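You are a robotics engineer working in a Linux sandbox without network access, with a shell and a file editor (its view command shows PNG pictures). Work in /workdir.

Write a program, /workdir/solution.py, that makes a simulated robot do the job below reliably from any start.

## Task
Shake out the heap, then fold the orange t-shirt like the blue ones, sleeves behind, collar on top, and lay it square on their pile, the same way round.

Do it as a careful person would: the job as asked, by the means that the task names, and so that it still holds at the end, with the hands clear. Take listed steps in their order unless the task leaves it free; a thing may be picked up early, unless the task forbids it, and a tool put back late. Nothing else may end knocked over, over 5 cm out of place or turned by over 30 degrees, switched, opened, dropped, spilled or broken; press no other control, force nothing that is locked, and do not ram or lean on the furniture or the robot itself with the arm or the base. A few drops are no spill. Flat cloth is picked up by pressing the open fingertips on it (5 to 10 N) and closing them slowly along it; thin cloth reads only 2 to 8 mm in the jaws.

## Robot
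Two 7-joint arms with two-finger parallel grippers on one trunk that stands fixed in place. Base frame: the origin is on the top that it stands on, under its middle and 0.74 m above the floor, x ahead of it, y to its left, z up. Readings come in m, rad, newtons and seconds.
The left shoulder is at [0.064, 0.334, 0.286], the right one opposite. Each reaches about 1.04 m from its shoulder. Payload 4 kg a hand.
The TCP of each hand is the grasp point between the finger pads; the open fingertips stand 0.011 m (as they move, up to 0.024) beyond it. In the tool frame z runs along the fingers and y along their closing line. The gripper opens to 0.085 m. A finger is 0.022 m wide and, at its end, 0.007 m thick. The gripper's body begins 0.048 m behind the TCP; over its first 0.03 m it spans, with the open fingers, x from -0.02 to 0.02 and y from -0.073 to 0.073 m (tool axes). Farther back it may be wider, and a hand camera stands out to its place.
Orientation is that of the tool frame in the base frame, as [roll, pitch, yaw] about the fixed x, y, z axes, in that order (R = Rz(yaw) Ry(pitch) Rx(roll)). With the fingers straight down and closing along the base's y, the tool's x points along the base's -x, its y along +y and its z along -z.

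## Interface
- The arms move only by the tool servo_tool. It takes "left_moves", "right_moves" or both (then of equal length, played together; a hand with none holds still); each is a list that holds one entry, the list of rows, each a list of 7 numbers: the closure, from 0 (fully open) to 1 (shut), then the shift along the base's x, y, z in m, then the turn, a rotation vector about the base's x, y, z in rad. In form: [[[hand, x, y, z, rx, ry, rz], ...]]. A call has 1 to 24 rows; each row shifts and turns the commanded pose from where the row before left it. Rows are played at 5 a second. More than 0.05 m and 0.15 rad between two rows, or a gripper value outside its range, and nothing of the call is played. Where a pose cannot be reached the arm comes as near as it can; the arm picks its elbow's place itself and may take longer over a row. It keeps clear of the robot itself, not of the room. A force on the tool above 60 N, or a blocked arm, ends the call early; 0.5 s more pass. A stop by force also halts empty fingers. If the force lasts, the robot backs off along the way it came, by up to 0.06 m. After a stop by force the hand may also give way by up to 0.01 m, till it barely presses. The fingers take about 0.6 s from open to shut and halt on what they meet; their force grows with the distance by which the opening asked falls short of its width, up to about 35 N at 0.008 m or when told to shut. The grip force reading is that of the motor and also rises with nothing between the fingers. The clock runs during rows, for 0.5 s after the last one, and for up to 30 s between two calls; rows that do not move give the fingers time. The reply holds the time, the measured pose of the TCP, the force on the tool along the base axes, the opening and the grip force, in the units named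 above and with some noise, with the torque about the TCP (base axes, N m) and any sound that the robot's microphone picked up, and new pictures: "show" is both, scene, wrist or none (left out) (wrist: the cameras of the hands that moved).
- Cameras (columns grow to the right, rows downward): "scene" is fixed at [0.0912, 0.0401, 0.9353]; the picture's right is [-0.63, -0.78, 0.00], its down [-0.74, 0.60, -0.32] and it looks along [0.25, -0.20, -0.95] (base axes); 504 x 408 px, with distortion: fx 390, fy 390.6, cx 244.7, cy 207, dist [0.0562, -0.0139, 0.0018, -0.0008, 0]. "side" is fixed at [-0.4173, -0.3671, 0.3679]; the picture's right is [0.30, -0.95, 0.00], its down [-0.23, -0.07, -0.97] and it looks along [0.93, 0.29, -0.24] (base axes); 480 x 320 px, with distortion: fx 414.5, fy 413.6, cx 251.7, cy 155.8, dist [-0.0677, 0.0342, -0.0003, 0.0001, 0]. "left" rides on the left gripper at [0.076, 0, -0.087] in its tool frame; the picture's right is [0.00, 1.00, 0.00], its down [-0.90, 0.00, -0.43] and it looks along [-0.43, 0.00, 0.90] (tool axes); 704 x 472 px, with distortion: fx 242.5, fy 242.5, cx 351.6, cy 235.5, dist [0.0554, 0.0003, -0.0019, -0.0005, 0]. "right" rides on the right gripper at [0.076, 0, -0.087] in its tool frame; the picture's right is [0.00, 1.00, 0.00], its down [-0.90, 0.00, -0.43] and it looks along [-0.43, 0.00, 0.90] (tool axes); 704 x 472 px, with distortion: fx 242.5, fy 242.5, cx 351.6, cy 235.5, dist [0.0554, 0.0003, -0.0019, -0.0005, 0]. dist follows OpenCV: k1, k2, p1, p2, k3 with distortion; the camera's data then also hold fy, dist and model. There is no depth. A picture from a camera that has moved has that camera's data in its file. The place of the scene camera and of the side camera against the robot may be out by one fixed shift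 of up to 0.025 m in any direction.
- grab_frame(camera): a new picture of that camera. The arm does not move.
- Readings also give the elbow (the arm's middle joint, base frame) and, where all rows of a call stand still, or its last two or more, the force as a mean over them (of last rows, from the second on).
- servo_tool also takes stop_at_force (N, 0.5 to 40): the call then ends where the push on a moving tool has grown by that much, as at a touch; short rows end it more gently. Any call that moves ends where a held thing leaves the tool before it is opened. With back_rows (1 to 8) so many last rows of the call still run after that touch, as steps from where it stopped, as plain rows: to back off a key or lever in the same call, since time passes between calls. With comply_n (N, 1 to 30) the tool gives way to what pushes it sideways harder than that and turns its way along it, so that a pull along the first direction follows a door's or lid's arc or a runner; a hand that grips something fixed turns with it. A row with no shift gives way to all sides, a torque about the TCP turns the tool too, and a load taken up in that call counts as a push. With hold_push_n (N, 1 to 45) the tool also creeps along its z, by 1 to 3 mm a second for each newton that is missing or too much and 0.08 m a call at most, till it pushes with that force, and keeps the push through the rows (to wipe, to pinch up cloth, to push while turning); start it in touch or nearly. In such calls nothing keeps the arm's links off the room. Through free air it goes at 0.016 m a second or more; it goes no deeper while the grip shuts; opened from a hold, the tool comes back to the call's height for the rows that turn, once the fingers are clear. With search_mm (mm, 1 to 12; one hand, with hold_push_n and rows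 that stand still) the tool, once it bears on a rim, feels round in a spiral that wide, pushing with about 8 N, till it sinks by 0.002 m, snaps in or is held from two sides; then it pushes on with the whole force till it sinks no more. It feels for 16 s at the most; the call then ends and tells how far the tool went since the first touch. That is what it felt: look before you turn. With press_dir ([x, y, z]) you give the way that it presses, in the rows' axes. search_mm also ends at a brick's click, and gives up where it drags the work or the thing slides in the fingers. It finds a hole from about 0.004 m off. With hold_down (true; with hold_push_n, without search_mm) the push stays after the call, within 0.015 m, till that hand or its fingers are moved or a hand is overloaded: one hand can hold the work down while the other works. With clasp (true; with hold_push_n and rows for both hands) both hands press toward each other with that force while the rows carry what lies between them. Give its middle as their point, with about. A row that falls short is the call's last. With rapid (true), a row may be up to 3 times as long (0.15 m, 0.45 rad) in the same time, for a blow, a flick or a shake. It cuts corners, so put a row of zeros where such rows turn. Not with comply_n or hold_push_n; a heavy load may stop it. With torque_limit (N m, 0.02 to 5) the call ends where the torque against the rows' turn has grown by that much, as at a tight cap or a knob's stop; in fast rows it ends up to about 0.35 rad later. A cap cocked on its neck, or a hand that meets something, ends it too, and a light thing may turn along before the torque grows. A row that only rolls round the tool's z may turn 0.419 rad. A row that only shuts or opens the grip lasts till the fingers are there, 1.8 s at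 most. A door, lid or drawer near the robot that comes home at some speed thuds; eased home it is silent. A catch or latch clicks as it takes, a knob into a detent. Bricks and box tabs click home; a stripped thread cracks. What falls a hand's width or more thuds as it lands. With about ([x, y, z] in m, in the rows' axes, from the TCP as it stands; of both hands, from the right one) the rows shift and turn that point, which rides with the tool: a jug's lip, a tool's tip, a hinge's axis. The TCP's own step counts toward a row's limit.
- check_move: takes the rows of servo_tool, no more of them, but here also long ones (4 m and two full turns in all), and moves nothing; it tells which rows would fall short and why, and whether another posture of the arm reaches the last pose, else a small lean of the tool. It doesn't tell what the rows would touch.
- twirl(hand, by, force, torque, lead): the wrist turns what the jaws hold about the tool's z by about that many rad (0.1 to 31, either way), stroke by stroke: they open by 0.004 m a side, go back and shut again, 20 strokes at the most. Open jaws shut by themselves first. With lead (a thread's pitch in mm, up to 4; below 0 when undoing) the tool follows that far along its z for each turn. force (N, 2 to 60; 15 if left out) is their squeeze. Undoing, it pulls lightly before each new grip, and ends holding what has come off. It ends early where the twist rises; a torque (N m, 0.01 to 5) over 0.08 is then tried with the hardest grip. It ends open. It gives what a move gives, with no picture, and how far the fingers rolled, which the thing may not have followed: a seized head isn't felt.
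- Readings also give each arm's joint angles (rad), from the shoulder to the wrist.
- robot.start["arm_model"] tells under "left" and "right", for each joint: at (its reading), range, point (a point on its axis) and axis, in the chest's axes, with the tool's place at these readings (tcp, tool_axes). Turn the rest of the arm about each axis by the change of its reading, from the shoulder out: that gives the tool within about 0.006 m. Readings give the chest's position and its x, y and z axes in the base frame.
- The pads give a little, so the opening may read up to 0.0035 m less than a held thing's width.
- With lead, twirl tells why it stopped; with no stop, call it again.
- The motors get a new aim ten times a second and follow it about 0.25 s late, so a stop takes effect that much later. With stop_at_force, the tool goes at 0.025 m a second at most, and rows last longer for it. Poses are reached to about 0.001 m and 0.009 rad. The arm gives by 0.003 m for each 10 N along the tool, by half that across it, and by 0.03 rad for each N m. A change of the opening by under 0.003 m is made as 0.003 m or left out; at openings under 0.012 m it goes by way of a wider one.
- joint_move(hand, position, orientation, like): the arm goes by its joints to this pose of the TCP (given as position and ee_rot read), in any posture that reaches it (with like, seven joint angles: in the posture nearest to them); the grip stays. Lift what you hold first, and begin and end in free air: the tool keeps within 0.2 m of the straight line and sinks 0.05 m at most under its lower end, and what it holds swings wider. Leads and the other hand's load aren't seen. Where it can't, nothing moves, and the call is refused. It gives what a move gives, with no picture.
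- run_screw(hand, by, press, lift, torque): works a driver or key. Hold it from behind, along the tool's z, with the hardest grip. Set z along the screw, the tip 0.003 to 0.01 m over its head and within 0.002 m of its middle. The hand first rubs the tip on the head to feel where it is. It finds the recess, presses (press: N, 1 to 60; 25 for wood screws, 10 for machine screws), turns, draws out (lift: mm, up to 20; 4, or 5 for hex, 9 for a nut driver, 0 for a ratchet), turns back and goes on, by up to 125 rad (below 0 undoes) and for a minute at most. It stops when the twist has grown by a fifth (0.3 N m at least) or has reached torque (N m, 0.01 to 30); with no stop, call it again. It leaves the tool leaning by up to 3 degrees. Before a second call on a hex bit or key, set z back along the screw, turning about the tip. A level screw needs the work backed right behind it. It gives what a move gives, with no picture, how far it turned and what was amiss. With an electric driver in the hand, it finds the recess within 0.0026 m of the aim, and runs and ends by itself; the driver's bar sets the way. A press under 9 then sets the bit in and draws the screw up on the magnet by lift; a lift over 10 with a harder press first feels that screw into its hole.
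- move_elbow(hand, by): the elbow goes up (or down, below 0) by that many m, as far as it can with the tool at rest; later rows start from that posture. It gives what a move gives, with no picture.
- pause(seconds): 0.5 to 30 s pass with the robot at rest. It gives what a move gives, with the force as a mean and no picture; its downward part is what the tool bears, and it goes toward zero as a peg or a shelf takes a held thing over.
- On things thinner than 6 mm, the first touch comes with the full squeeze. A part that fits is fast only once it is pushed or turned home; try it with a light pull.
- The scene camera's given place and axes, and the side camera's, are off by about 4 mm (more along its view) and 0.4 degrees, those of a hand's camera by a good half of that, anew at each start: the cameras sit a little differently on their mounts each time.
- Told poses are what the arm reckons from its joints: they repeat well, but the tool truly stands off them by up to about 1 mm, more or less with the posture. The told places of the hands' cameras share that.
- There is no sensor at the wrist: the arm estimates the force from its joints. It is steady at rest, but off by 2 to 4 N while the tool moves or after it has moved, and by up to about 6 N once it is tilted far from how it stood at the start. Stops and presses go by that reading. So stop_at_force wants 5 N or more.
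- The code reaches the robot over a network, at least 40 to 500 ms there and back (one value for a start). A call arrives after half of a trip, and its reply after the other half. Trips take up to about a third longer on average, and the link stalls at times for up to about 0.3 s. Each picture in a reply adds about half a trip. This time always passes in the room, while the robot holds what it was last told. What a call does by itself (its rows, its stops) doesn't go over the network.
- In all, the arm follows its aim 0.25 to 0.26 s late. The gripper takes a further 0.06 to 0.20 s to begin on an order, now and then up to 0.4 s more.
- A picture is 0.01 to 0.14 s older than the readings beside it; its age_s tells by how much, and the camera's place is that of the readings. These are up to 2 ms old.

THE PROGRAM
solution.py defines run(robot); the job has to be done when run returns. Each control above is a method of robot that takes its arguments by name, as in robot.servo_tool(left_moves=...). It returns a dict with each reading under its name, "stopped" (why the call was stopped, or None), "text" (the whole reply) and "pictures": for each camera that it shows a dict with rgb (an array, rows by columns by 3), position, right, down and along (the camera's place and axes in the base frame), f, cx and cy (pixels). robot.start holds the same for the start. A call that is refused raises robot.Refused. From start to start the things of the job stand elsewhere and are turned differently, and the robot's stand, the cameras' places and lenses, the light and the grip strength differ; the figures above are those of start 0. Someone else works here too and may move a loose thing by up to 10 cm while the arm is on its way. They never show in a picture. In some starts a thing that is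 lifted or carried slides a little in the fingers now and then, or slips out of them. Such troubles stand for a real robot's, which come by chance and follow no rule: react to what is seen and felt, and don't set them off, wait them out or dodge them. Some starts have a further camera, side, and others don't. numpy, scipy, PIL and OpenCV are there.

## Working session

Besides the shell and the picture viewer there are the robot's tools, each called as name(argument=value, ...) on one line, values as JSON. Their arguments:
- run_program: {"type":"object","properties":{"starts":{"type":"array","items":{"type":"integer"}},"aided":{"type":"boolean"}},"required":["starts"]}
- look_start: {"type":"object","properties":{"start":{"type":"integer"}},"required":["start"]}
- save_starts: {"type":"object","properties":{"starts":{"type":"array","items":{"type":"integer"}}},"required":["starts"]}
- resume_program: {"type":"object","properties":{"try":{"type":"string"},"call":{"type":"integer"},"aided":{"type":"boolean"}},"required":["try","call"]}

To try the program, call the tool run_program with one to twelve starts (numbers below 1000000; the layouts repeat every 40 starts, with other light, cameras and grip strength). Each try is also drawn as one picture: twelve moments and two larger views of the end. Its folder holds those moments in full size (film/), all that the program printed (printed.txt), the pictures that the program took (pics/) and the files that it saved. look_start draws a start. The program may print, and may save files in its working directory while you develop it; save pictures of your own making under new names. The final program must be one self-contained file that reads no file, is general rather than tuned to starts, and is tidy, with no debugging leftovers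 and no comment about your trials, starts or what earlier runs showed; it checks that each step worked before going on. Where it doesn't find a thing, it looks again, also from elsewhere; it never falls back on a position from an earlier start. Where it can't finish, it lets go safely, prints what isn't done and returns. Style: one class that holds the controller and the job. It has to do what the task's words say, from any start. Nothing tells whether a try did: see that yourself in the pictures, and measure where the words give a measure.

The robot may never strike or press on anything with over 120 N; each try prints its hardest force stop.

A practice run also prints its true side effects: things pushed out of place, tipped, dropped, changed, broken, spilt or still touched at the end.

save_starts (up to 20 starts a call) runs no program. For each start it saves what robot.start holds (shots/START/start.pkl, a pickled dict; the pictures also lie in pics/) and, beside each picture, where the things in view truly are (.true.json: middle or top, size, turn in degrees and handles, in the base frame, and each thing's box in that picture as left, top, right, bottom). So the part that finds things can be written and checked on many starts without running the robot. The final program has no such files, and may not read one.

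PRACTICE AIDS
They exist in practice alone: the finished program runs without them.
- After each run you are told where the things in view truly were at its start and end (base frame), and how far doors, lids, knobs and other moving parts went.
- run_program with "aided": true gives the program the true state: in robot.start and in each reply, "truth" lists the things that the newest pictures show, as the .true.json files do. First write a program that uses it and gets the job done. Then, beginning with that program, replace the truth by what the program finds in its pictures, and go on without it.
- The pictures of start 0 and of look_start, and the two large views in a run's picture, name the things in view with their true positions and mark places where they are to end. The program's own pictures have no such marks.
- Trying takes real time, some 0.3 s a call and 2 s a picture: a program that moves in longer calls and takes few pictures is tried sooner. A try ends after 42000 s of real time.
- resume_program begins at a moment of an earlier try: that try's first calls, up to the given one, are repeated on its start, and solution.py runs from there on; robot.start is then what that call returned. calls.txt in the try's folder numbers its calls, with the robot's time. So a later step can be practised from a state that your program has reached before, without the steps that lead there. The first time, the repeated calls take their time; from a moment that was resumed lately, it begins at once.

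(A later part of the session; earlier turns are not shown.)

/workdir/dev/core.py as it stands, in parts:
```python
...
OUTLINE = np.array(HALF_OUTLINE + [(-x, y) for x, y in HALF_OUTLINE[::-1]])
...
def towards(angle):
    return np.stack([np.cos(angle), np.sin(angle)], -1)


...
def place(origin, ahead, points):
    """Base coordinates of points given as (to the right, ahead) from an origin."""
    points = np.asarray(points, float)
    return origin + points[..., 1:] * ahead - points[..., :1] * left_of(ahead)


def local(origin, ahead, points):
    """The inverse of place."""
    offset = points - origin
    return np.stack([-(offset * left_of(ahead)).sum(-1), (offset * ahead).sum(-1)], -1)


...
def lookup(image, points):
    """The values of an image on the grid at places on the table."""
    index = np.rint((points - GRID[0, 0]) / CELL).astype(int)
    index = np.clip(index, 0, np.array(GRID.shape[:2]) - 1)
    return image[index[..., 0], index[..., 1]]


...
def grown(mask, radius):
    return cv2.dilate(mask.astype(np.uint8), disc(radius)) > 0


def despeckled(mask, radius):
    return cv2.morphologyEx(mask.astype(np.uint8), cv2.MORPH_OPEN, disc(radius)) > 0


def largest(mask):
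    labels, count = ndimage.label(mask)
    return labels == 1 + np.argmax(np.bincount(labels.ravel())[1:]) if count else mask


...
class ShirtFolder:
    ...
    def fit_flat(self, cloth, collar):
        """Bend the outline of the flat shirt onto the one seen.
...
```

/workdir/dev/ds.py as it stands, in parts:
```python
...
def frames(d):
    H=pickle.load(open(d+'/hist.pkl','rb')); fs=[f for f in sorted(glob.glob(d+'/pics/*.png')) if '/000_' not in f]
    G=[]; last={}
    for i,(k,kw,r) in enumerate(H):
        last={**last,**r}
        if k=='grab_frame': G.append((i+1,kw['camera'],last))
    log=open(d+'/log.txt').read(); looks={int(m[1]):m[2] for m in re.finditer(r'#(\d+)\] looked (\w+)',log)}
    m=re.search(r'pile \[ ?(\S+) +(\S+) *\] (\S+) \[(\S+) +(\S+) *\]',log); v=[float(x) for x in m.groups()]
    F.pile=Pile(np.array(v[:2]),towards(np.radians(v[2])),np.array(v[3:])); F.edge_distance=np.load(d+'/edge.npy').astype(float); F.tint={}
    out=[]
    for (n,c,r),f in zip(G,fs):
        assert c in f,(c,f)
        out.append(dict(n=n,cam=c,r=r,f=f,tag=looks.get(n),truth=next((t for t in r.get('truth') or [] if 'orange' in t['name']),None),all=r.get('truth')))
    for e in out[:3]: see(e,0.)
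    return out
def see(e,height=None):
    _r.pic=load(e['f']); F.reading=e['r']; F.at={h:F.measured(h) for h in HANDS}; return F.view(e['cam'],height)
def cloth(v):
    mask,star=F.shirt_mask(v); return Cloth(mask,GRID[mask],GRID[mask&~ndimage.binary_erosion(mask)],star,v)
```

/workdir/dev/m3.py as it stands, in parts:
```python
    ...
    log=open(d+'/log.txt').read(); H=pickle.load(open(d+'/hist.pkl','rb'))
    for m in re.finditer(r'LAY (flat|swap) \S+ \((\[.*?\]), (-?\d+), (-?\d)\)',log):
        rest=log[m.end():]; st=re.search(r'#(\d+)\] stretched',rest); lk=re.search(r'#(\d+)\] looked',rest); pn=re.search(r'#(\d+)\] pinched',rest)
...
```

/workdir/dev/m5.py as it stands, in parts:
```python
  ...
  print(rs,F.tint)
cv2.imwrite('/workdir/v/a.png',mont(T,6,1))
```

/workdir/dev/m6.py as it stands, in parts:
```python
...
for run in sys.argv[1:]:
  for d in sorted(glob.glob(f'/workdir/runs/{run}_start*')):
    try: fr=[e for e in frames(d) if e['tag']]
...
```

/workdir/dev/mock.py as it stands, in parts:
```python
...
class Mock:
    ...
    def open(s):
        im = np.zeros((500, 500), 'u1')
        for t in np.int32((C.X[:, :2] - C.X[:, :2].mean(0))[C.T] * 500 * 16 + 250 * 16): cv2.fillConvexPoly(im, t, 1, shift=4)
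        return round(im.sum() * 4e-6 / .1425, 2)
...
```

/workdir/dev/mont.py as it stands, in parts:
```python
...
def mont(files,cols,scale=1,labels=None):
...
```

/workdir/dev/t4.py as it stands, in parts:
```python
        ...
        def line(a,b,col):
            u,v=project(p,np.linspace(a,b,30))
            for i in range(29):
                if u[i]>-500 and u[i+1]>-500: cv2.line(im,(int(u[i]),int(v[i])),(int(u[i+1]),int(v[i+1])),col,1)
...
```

```bash
cd /workdir/dev; cat > m7.py <<'E'
"""warmth against brightness"""
from ds import *
T=[]
for rs in sys.argv[1].split(','):
    d='/workdir/runs/'+rs.replace('/','_start'); im=np.full((300,440,3),255,'u1')
    for e in [e for e in frames(d) if e['tag']][:9]:
        v=see(e); on=v.seen&(F.edge_distance>.015)
        m=largest(despeckled((v.warmth>.15)&on,.002)); inner=~grown(~m,.006)
        fl=v.seen&(F.edge_distance<-.01)&(F.edge_distance>-.04); st=ndimage.binary_fill_holes(m)&~grown(m,.002)
        g=cv2.GaussianBlur(v.rgb,(3,3),0).astype(float)
        for M,c in((inner,(0,120,255)),(fl,(90,90,90)),(st,(255,0,255))):
            x=np.clip((g[M][::3,0]-110)*3,0,439).astype(int); y=np.clip(260-v.warmth[M][::3]*200,0,299).astype(int); im[y,x]=c
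    for w in(0,.2,.42): cv2.line(im,(0,int(260-200*w)),(439,int(260-200*w)),(0,160,0),1)
    for r in(200,220,240): cv2.line(im,((r-110)*3,0),((r-110)*3,299),(0,160,0),1)
    cv2.putText(im,rs,(3,16),0,.6,(0,0,0),2); T.append(im)
cv2.imwrite('/workdir/v/a.png',mont(T,4,1))
E
python3 m7.py 012/2018,011/1020,011/1007,011/1015,010/36,012/2001,011/1027,012/2012,012/2029,011/1001,010/25,012/2007
```

```text
(no output)
```

View /workdir/v/a.png

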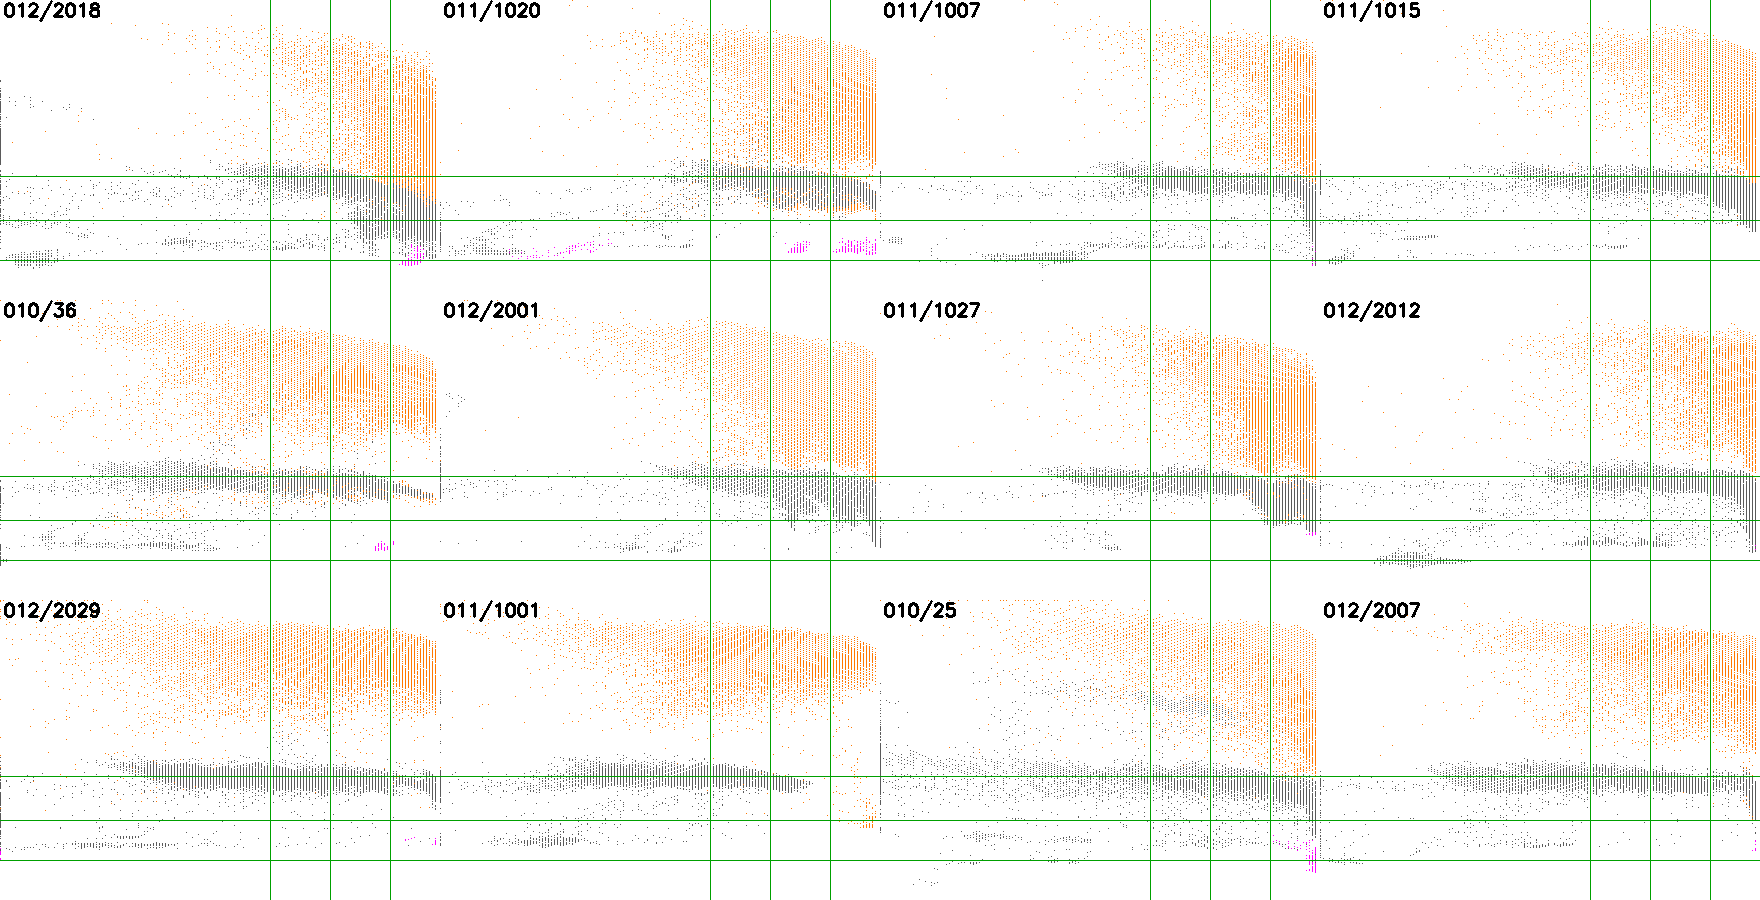

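```bash
cd /workdir/dev; cat > m8.py <<'E'
from ds import *
T=[]
for rs in sys.argv[1].split(','):
    d='/workdir/runs/'+rs.replace('/','_start'); best=None
    for e in [e for e in frames(d) if e['tag']][:9]:
        v=see(e); on=v.seen&(F.edge_distance>.012); lk=despeckled((v.warmth>.2)&(v.warmth<.5)&on&~grown(largest(despeckled(v.warmth>.5,.002)),.008),.002)
        if best is None or lk.sum()>best[0]: best=(lk.sum(),v,lk)
    _,v,lk=best; im=v.rgb[...,::-1].copy(); im[abs(F.edge_distance)<.0021]=(0,0,255); im[lk]=(255,0,255); im=im[::-1,::-1].copy()
    cv2.putText(im,rs,(3,26),0,.9,(0,255,255),2); T.append(im)
cv2.imwrite('/workdir/v/a.png',mont(T,3,.85))
E
python3 m8.py 011/1020,010/36,011/1001,012/2029,010/25,012/2007,012/2020,011/1004,012/2013
```

```text
(no output)
```

View /workdir/v/a.png

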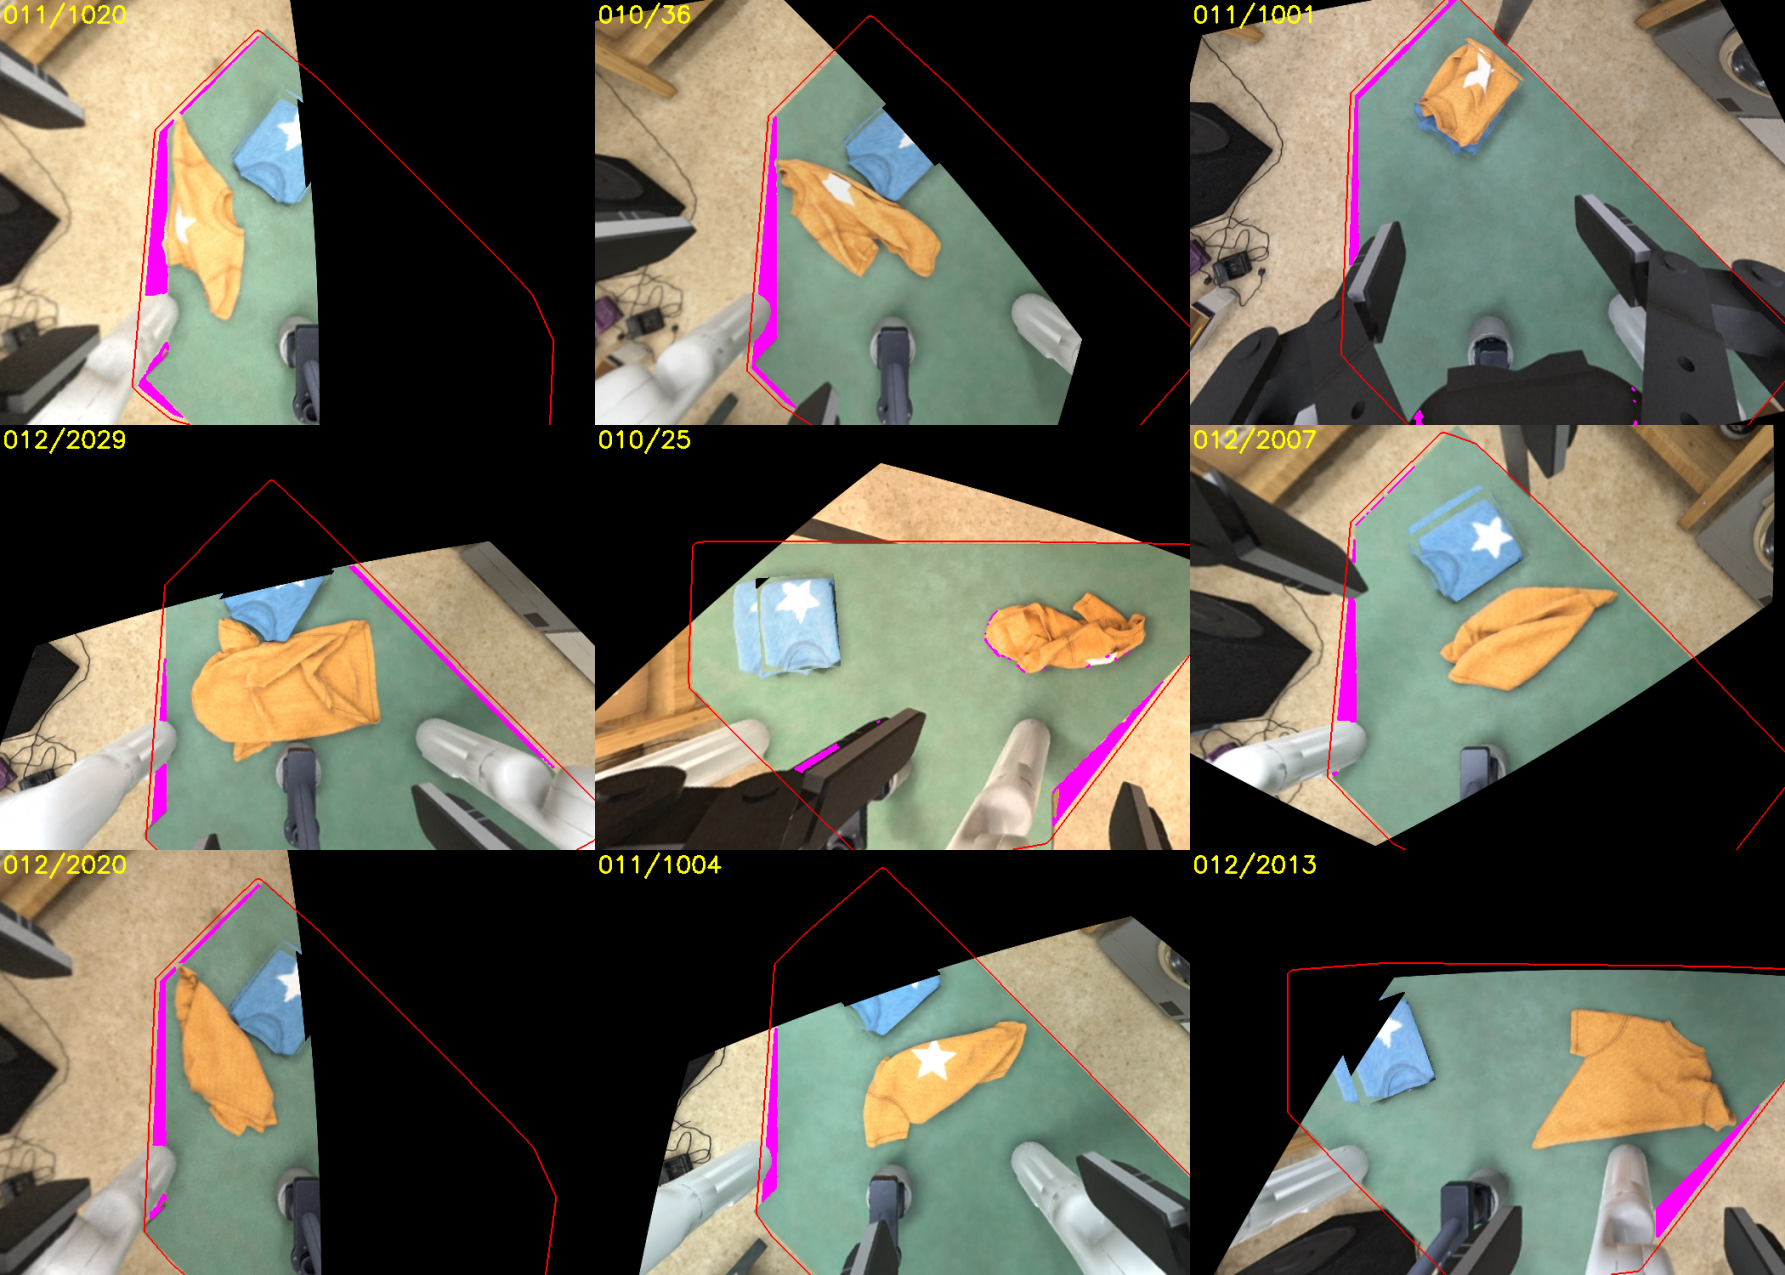

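```bash
cd /workdir/dev; cat k1.py; cat > m9.py <<'E'
"""hem lays in the shirt's axes"""
from ds import *
T=[]
for run in sys.argv[1:]:
  for d in sorted(glob.glob(f'/workdir/runs/{run}_start*')):
    log=open(d+'/log.txt').read(); fr={e['n']:e for e in frames(d)}
    for m in re.finditer(r'LAY (flat|swap) \S+ \((\[.*?\]), (-?\d+), (-?\d)\)',log):
        lk=re.search(r'#(\d+)\] looked (\w+)',log[m.end():])
        if not lk or lk[2]!=m[1]: continue
        e=fr[int(lk[1])]; v=see(e); c=cloth(v); f=F.fit_flat(c,-towards(np.radians(int(m[3]))))
        u,w=np.meshgrid(np.linspace(-.26,.26,260),np.linspace(.46,-.04,250)); Q=place(f.hem,f.ahead,np.dstack([u,w]))
        im=lookup(v.rgb,Q)[...,::-1].copy(); cv2.polylines(im,[np.int32(np.c_[130+500*OUTLINE[:,0],230-500*OUTLINE[:,1]])],True,(255,255,255),1)
        x,y=local(f.hem,f.ahead,c.points).T; a=[np.sum((s*x>.135)&(y>.29))*4e-2 for s in(-1,1)]
        cv2.putText(im,f'{d[-4:]} {f.share:.2f}',(3,14),0,.5,(0,255,255),2); cv2.putText(im,f'{x.min():.3f} {x.max():.3f} {a[0]:.0f} {a[1]:.0f}',(3,200),0,.5,(255,0,0),2); T.append(im)
cv2.imwrite('/workdir/v/a.png',mont(T,7,1))
E
python3 m9.py 010 011 012
```

```text
"""nominal plans on all layouts"""
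import sys,time,pickle; sys.path.insert(0,'/workdir/dev')
from core import *; from mont import mont
LAY = pickle.load(open('/workdir/dev/lay.pkl', 'rb')); LAY[25]['pile'] = np.array([.35, .32]); LAY[25]['yaw'] = 93
class R: pass
r=R(); r.start=pickle.load(open('/workdir/shots/32/start.pkl','rb')); f=ShirtFolder(r)
def px(p): i=(np.asarray(p)-GRID[0,0])/CELL; return np.int32(np.stack([699-i[...,1],499-i[...,0]],-1))
def setup(k):
    L=LAY[k]; e=float(np.nanmedian(L['edge'][:2])); r2=2**.5
    if L['straight']: poly=np.array([(e,.6),(e,-.6),(e-.24,-.6),(e-.62,-.22),(-.15,-.22),(-.15,.22),(e-.62,.22),(e-.24,.6)])
    else:
        uv=lambda u,v:((u+v)/r2,(v-u)/r2); poly=np.array([uv(e,.58),uv(e,-.62),(-.24,-.55),(-.24,.1),(-.05,.29),(.58*r2-.29,.29)])
    m=np.zeros(GRID.shape[:2],'u1'); cv2.fillPoly(m,[np.int32((poly-GRID[0,0])[:,::-1]/CELL)],1); top=hull(m>0)
    f.edge_distance=CELL*(ndimage.distance_transform_edt(top)-ndimage.distance_transform_edt(~top))
    f.pile=Pile(np.array(L['pile']),towards(np.radians(L['yaw']+90)),np.array([.193,.233])); f.places.clear(); f.ease={h:f.ease_map(h) for h in HANDS}; f.at={h:f.parked(h) for h in HANDS}
    im=np.zeros(top.shape+(3,),'u1'); im[top]=(90,130,90); im[f.pile_distance(GRID)<0]=(200,130,60); im[UPRIGHT_DISTANCE<.047]=200
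    return im[::-1,::-1].copy()
def shirt(hem,ahead,P=OUTLINE):
    m=np.zeros(GRID.shape[:2],'u1'); cv2.fillPoly(m,[np.int32((place(hem,ahead,P)-GRID[0,0])[:,::-1]/CELL)],1); m=m>0
    return Cloth(m,GRID[m],GRID[m&~ndimage.binary_erosion(m)],m&False,None)
def cost(p): return f"{p.cost:5.1f}"+(f"({max(norm(g[LEAN]) for g in p.grasps.values()):.2f})" if p.spots else '(----)')
if __name__=='__main__':
  out=[]
  for k in map(int,sys.argv[1].split(',')):
    im=setup(k); t=time.time(); tx=f'{k:2d}'
    c,l=f.lay_places(BY_ONE_TIP,('left',))[0]; cv2.arrowedLine(im,px(l.end-.45*l.drag).tolist(),px(l.end).tolist(),(0,0,0),2); tx+=f' rope {c:4.1f}'
    sp=[Spot(l.end,heading(l.drag),False,.05),Spot(l.end-.45*l.drag,heading(-l.drag),False,.05)]; p=f.plan_lay(BY_THE_ENDS,sp); l=p.choice; tx+=f' ends {p.cost:5.1f}'
    cv2.polylines(im,[px(place(l.end,l.drag,[(-.22,0),(.22,0),(0,-.28)]))],True,(0,255,255),1)
    best=[]
    for s in (1,-1):
        for o in (1,-1):
            sp=[Spot(place(l.end,l.drag,(s*.2,-.03)),heading(place(0,l.drag,(s,0))),False,.06),Spot(place(l.end,l.drag,(-s*.1,-.26)),heading(place(0,l.drag,(-s*.6,-1))),False,.06)][::o]
            best.append(f.plan_lay(BY_THE_SLEEVES,sp))
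    tx+=' sl '+' '.join(f'{p.cost:5.1f}' for p in best); tx+=' hem'
    for p in best:
        if not p.spots: tx+='   ---'; continue
        l=p.choice; cv2.polylines(im,[px(place(l.end,l.drag,[(-.2,0),(.2,0),(.15,-.3),(-.15,-.3)]))],True,(255,0,255) if l.side>0 else (255,255,0),1)
        sp=[Spot(place(l.end,l.drag,(x*l.side,-.28)),heading(-l.drag),True,.036) for x in (-.135,.135)]; q=f.plan_lay(BY_THE_HEM,sp); tx+=f' {q.cost:5.1f}'
    l=q.choice if q.spots else f.lay_places(BY_THE_HEM,HANDS)[0][1]; fl=Flat(l.end+.026*l.drag,-l.drag,1); cv2.polylines(im,[px(place(fl.hem,fl.ahead,OUTLINE))],True,(0,140,255),2)
    tx+=f' th {np.degrees(heading(fl.ahead)):4.0f} side '+' '.join(cost(f.plan_side(shirt(fl.hem,fl.ahead).points,fl,s)) for s in (1,-1))
    p=f.plan_stack(fl,.072,.372,.42); tx+=' stack '+cost(p)+(f' {norm(p.choice[1]):.2f}' if p.spots else '')
    tx+=' back '+cost(f.plan_lay(BY_THE_SHOULDERS,[f.edge_spot(f.pile.centre,f.pile.collar,(x,.05),(0,1),.042) for x in (.068,-.068)]))
    print(tx,f'{time.time()-t:.0f}s',flush=True); cv2.putText(im,str(k),(150,90),0,1,(255,255,255),2); out.append(im[50:440,90:600])
  cv2.imwrite(f'/workdir/v/{sys.argv[2]}.png',mont(out,4,.7))
```

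View /workdir/v/a.png

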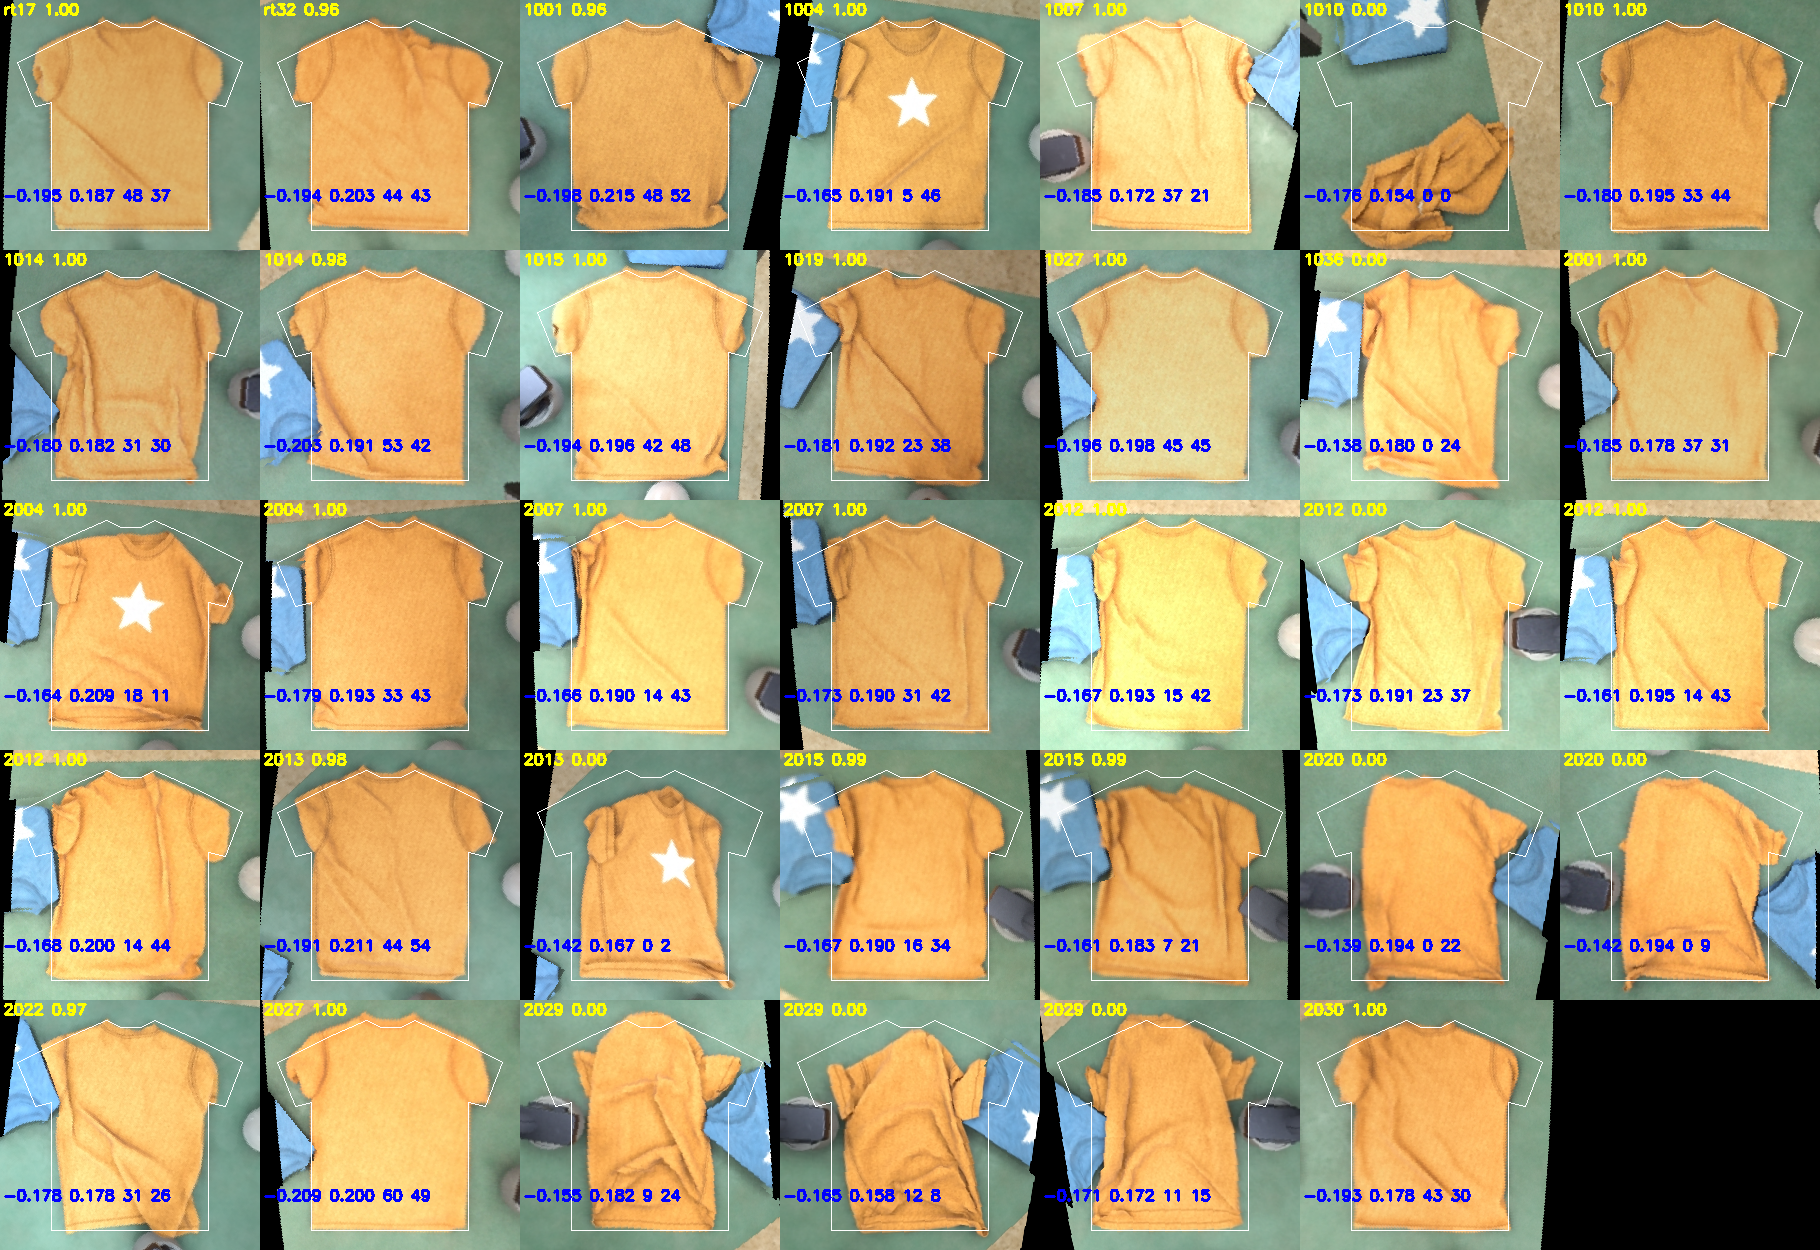

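```bash
cd /workdir; wc -l dev/p/*.py dev/dbg.py; cat dev/p/1_head.py
```

```text
  252 dev/p/1_head.py
  281 dev/p/2_motion.py
  329 dev/p/3_vision.py
  188 dev/p/4_plan.py
  185 dev/p/5_hand.py
  309 dev/p/6_job.py
  130 dev/dbg.py
 1674 total
"""Shake out a heaped t-shirt, fold it like the ones on the pile and lay it on them.

The heap is drawn out by its ends, then laid down by the sleeves and by the hem till it
lies flat and face down. Its sides are folded in. Hung from its shoulders, it is then
laid on the pile hem first, out to the far edge and back, so that the collar ends on top.
"""
import itertools
import re
from collections import namedtuple

import cv2
import numpy as np
from numpy.linalg import norm
from scipy import ndimage
from scipy.spatial.distance import cdist
from scipy.spatial.transform import Rotation

# The arms. Lengths are in m and angles in rad, in the base frame.
HANDS = ("left", "right")
ORDERS = (HANDS, HANDS[::-1])
OTHER = {"left": "right", "right": "left"}
SIDE = {"left": 1, "right": -1}
SHOULDER = {hand: np.array([0.06, 0.33 * SIDE[hand], 0.2857]) for hand in HANDS}
UPPER_ARM, FOREARM, HAND = 0.4208, 0.3143, 0.3095
OPEN = 0.085
HELD = 0.0012
YAW_RANGE = 2.7
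IMPOSSIBLE = 120
TIME_LIMIT = 1500

# A pose is the TCP's place, the heading of the hand camera's side, the tilt of the
# wrist from the vertical as a vector along the table, and the opening of the jaws.
XY, XYZ, Z, YAW, LEAN, GAP = slice(0, 2), slice(0, 3), 2, 3, slice(4, 6), 6
LEANS = np.array([lean for lean in itertools.product(np.arange(-7, 8) * 0.13, repeat=2)
                  if norm(lean) < 0.95])

# Balls that cover a hand: towards its camera, across the jaws, towards the wrist, radius.
HAND_BALLS = np.array([
    (0, 0, 0, 0.018), (0, 0.03, 0.05, 0.026), (0, -0.03, 0.05, 0.026), (0, 0, 0.09, 0.042),
    (0, 0, 0.14, 0.042), (0, 0, 0.2, 0.04), (0, 0, 0.255, 0.043), (0, 0, 0.31, 0.058),
    (0.078, 0, 0.095, 0.025), (0.055, 0.022, 0.165, 0.028), (0.055, -0.022, 0.165, 0.028)])
ARM_RADII = np.r_[HAND_BALLS[:, 3], 0.046, 0.05, 0.056, 0.08, 0.058, 0.054, 0.05, 0.05]
IN_HAND, IN_UPPER_ARM = slice(0, len(HAND_BALLS)), slice(-3, None)

# Balls that cover the camera post and the foot of each arm: x, y, z, radius.
POST = np.array([(0, 0, 0.02, 0.046)]
                + [(x, 0, 0.09, 0.025) for x in np.arange(-0.09, 0.07, 0.0375)]
                + [(-0.28 * (z - 0.1), 0, z, 0.024) for z in np.arange(0.14, 0.85, 0.05)])
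FEET = np.array([(*SHOULDER[hand][XY], z, radius) for hand in HANDS
                 for z, radius in ((0.04, 0.05), (0.11, 0.05), (0.18, 0.05), (0.2857, 0.065))])
STAND = np.r_[POST, FEET]
UPRIGHTS = np.array([(0, 0), SHOULDER["left"][XY], SHOULDER["right"][XY]])

# The shirt lying flat, x across it and y from the hem to the collar.
HALF_WIDTH, LENGTH, STAR = 0.157, 0.42, np.array([0.0, 0.265])
HALF_OUTLINE = [(HALF_WIDTH, 0), (HALF_WIDTH, 0.255), (0.19, 0.248), (0.225, 0.335),
                (0.125, 0.385), (0.048, LENGTH), (0.02, 0.405)]
OUTLINE = np.array(HALF_OUTLINE + [(-x, y) for x, y in HALF_OUTLINE[::-1]])
RIM = np.concatenate([np.linspace(start, end, int(norm(end - start) / 0.006), endpoint=False)
                      for start, end in zip(OUTLINE, np.roll(OUTLINE, -1, 0))])
CORNERS = np.array([(-HALF_WIDTH, 0), (HALF_WIDTH, 0)])
CUFFS = np.array([(-0.215, 0.315), (0.215, 0.315)])
FOLD_LINE = 0.091
PILE_HEIGHT = 0.042

# Pictures are redrawn as seen from above, on this grid.
CELL = 0.002
GRID = np.stack(np.meshgrid(np.arange(-0.2, 0.8, CELL), np.arange(-0.7, 0.7, CELL),
                            indexing="ij"), -1)
UPRIGHT_DISTANCE = norm(GRID[..., None, :] - UPRIGHTS, axis=-1).min(-1)

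# A place to pinch and the heading from it out of the cloth. At a tip the jaws close
# across that heading. At an edge they close along it, and only the outer finger moves.
# The leeway is how much farther in it may be pinched to spare the arm.
Spot = namedtuple("Spot", "point out at_edge gap leeway", defaults=(0.026,))
View = namedtuple("View", "rgb warmth seen table orange blue white")
Cloth = namedtuple("Cloth", "mask points outline star view")
Pile = namedtuple("Pile", "centre collar size")
Shape = namedtuple("Shape", "match face_up corners cuffs")
Flat = namedtuple("Flat", "hem ahead share")
Plan = namedtuple("Plan", "cost spots grasps choice")

# Where hands end a drag, its direction, and 1 or -1 as the first point is left or right.
Lay = namedtuple("Lay", "end drag side")
Laid = namedtuple("Laid", "hold lay")

# A way to hold the shirt and drag it down. It gives the most distance between the hands,
# the length that hangs, how far the held tips point ahead, and the sides allowed with their
# costs. The rest is in the lay's axes, for side 1: the boxes that need free table (half
# width, front, rear, weight), and the pairs of points to be pinched later. These are tips
# unless the way out of their edge is given. If handed, the first is the left hand's.
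Hold = namedtuple("Hold", "span drop splay sides boxes pairs")
Pair = namedtuple("Pair", "first second out handed", defaults=(None, False))
BY_ONE_TIP = Hold(
    0.0, 0.46, 1.57, sides=((1, 0),),
    boxes=((0.05, -0.05, -0.3, 0.1), (0.05, -0.33, -0.47, 0.3)),
    pairs=(Pair((0, 0), (0, -0.44)), Pair((0.04, 0), (0.04, -0.35)),
           Pair((-0.04, 0), (-0.04, -0.35))))
BY_A_FLAP = BY_ONE_TIP._replace(drop=0.45)
ROPES = (BY_ONE_TIP, BY_A_FLAP)
BY_THE_ENDS = Hold(
    0.5, 0.27, 0.0, sides=((1, 0), (-1, 0)),
    boxes=((0.235, 0.01, -0.1, 0.03), (0.13, -0.14, -0.29, 0.05)),
    pairs=(Pair((-0.22, -0.02), (0.1, -0.27)), Pair((-0.1, -0.27), (0.22, -0.02))))
BY_THE_SLEEVES = Hold(
    0.44, 0.3, 0.0, sides=((1, 0), (-1, 4)),
    boxes=((0.21, 0.01, -0.04, 0.02), (0.15, -0.08, -0.22, 0.03), (0.16, -0.27, -0.32, 0.2)),
    pairs=(Pair((-0.135, -0.27), (0.135, -0.27), (0, -1), True),))
BY_THE_HEM = Hold(
    0.305, 0.4, 0.8, sides=((-1, 0),),
    boxes=((0.1, 0.02, -0.37, 0.3), (0.155, 0.02, -0.33, 0.06), (0.21, -0.25, -0.32, 0.02),
           (0.05, -0.395, -0.395, 0.3)),
    pairs=(Pair((0.13, 0), (0.175, -0.28), (1, 0)), Pair((-0.13, 0), (-0.175, -0.28), (-1, 0)),
           Pair((-0.072, -0.352), (0.072, -0.352), (0, -1), True)))
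TO_CHANGE_HANDS = Hold(
    0.305, 0.4, 0.8, sides=((1, 2), (-1, 0)),
    boxes=((0.15, 0.02, -0.08, 0.2), (0.15, -0.12, -0.3, 0.02), (0.05, -0.38, -0.38, 0.02)),
    pairs=(Pair((-0.135, 0), (0.135, 0), (0, 1), True),))
BY_THE_SHOULDERS = Hold(
    0.15, 0.41, None, sides=((1, 0),),
    boxes=((0.1, 0.04, -0.38, 0.3), (0.15, 0, -0.38, 0.03)),
    pairs=(Pair((0.12, -0.06), (0.12, -0.36), (1, 0)), Pair((-0.12, -0.06), (-0.12, -0.36), (-1, 0)),
           Pair((-0.072, 0), (0.072, 0), (0, 1), True)))


class Setback(Exception):
    """A step did not have the effect that the next one needs."""


def wrap(angle):
    return (angle + np.pi) % (2 * np.pi) - np.pi


def unit(vector):
    return vector / np.maximum(norm(vector, axis=-1, keepdims=True), 1e-9)


def heading(vector):
    return np.arctan2(vector[..., 1], vector[..., 0])


def bearing(line):
    """The heading of a line from the right hand to the left, with no jump unless they cross."""
    return np.pi / 2 + wrap(heading(line) - np.pi / 2)


def towards(angle):
    return np.stack([np.cos(angle), np.sin(angle)], -1)


def left_of(vector):
    return np.stack([-vector[..., 1], vector[..., 0]], -1)


def place(origin, ahead, points):
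    """Base coordinates of points given as (to the right, ahead) from an origin."""
    points = np.asarray(points, float)
    return origin + points[..., 1:] * ahead - points[..., :1] * left_of(ahead)


def local(origin, ahead, points):
    """The inverse of place."""
    offset = points - origin
    return np.stack([-(offset * left_of(ahead)).sum(-1), (offset * ahead).sum(-1)], -1)


def excess(amount, scale):
    """A penalty for the part of an amount that lies above zero."""
    return (np.maximum(amount, 0) / scale) ** 2


def tangle(left, right):
    """A penalty for arms that come close, seen from above, with hands at these places."""
    shares = np.array([[0.4], [0.6], [0.8], [1]])
    left, right = (SHOULDER[hand][XY] + shares * (at[..., None, :] - SHOULDER[hand][XY])
                   for hand, at in zip(HANDS, (left, right)))
    return excess(0.125 - norm(left[..., None, :] - right[..., None, :, :], axis=-1)
                  .min((-1, -2)), 0.02)


def lookup(image, points):
    """The values of an image on the grid at places on the table."""
    index = np.rint((points - GRID[0, 0]) / CELL).astype(int)
    index = np.clip(index, 0, np.array(GRID.shape[:2]) - 1)
    return image[index[..., 0], index[..., 1]]


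def disc(radius):
    return cv2.getStructuringElement(cv2.MORPH_ELLIPSE, (2 * round(radius / CELL) + 1,) * 2)


def grown(mask, radius):
    return cv2.dilate(mask.astype(np.uint8), disc(radius)) > 0


def despeckled(mask, radius):
    return cv2.morphologyEx(mask.astype(np.uint8), cv2.MORPH_OPEN, disc(radius)) > 0


def largest(mask):
    labels, count = ndimage.label(mask)
    return labels == 1 + np.argmax(np.bincount(labels.ravel())[1:]) if count else mask


def hull(mask):
    filled = np.zeros(mask.shape, np.uint8)
    if mask.any():
        cv2.fillConvexPoly(filled, cv2.convexHull(cv2.findNonZero(mask.astype(np.uint8))), 1)
    return filled > 0


def area(mask):
    return np.count_nonzero(mask) * CELL ** 2


def pose(xy, z, yaw=0.0, lean=(0, 0), gap=OPEN):
    return np.r_[xy, z, yaw, lean, gap]


def moved(start, xy=None, z=None, yaw=None, lean=None, gap=None):
    """A copy of a pose, or of many, with some parts replaced."""
    result = np.array(start, float)
    for part, value in ((XY, xy), (Z, z), (YAW, yaw), (LEAN, lean), (GAP, gap)):
        if value is not None:
            result[..., part] = value
    return result


def rotation(poses):
    yaw, lean = poses[..., YAW, None], poses[..., LEAN]
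    tilt = Rotation.from_rotvec(np.concatenate([left_of(lean), 0 * yaw], -1))
    return tilt * Rotation.from_rotvec(yaw * [0, 0, 1]) * Rotation.from_rotvec([np.pi, 0, 0])


def fingertip(gap):
    """How far the fingertips stand beyond the TCP at an opening."""
    return np.sqrt(0.057 ** 2 - (gap / 2 - 0.006) ** 2) - 0.0327


def subdivided(starts, ways, step, turn):
    """Poses from the starts through the ways, no more than a step and a turn apart."""
    full = {hand: np.vstack([starts[hand], way]) for hand, way in ways.items()}
    counts = 0
    for way in full.values():
        change = np.diff(way, axis=0)
        tilt = norm(change[:, LEAN], axis=1)
        swing = np.hypot(abs(change[:, YAW]) + 0.45 * tilt, tilt)
        counts = np.maximum(counts, np.maximum(norm(change[:, XYZ], axis=1) / step, swing / turn))
    times = np.concatenate([index + np.linspace(0, 1, int(count) + 2)[1:]
                            for index, count in enumerate(counts)])
    return {hand: np.stack([np.interp(times, np.arange(len(way)), column) for column in way.T], 1)
            for hand, way in full.items()}
```

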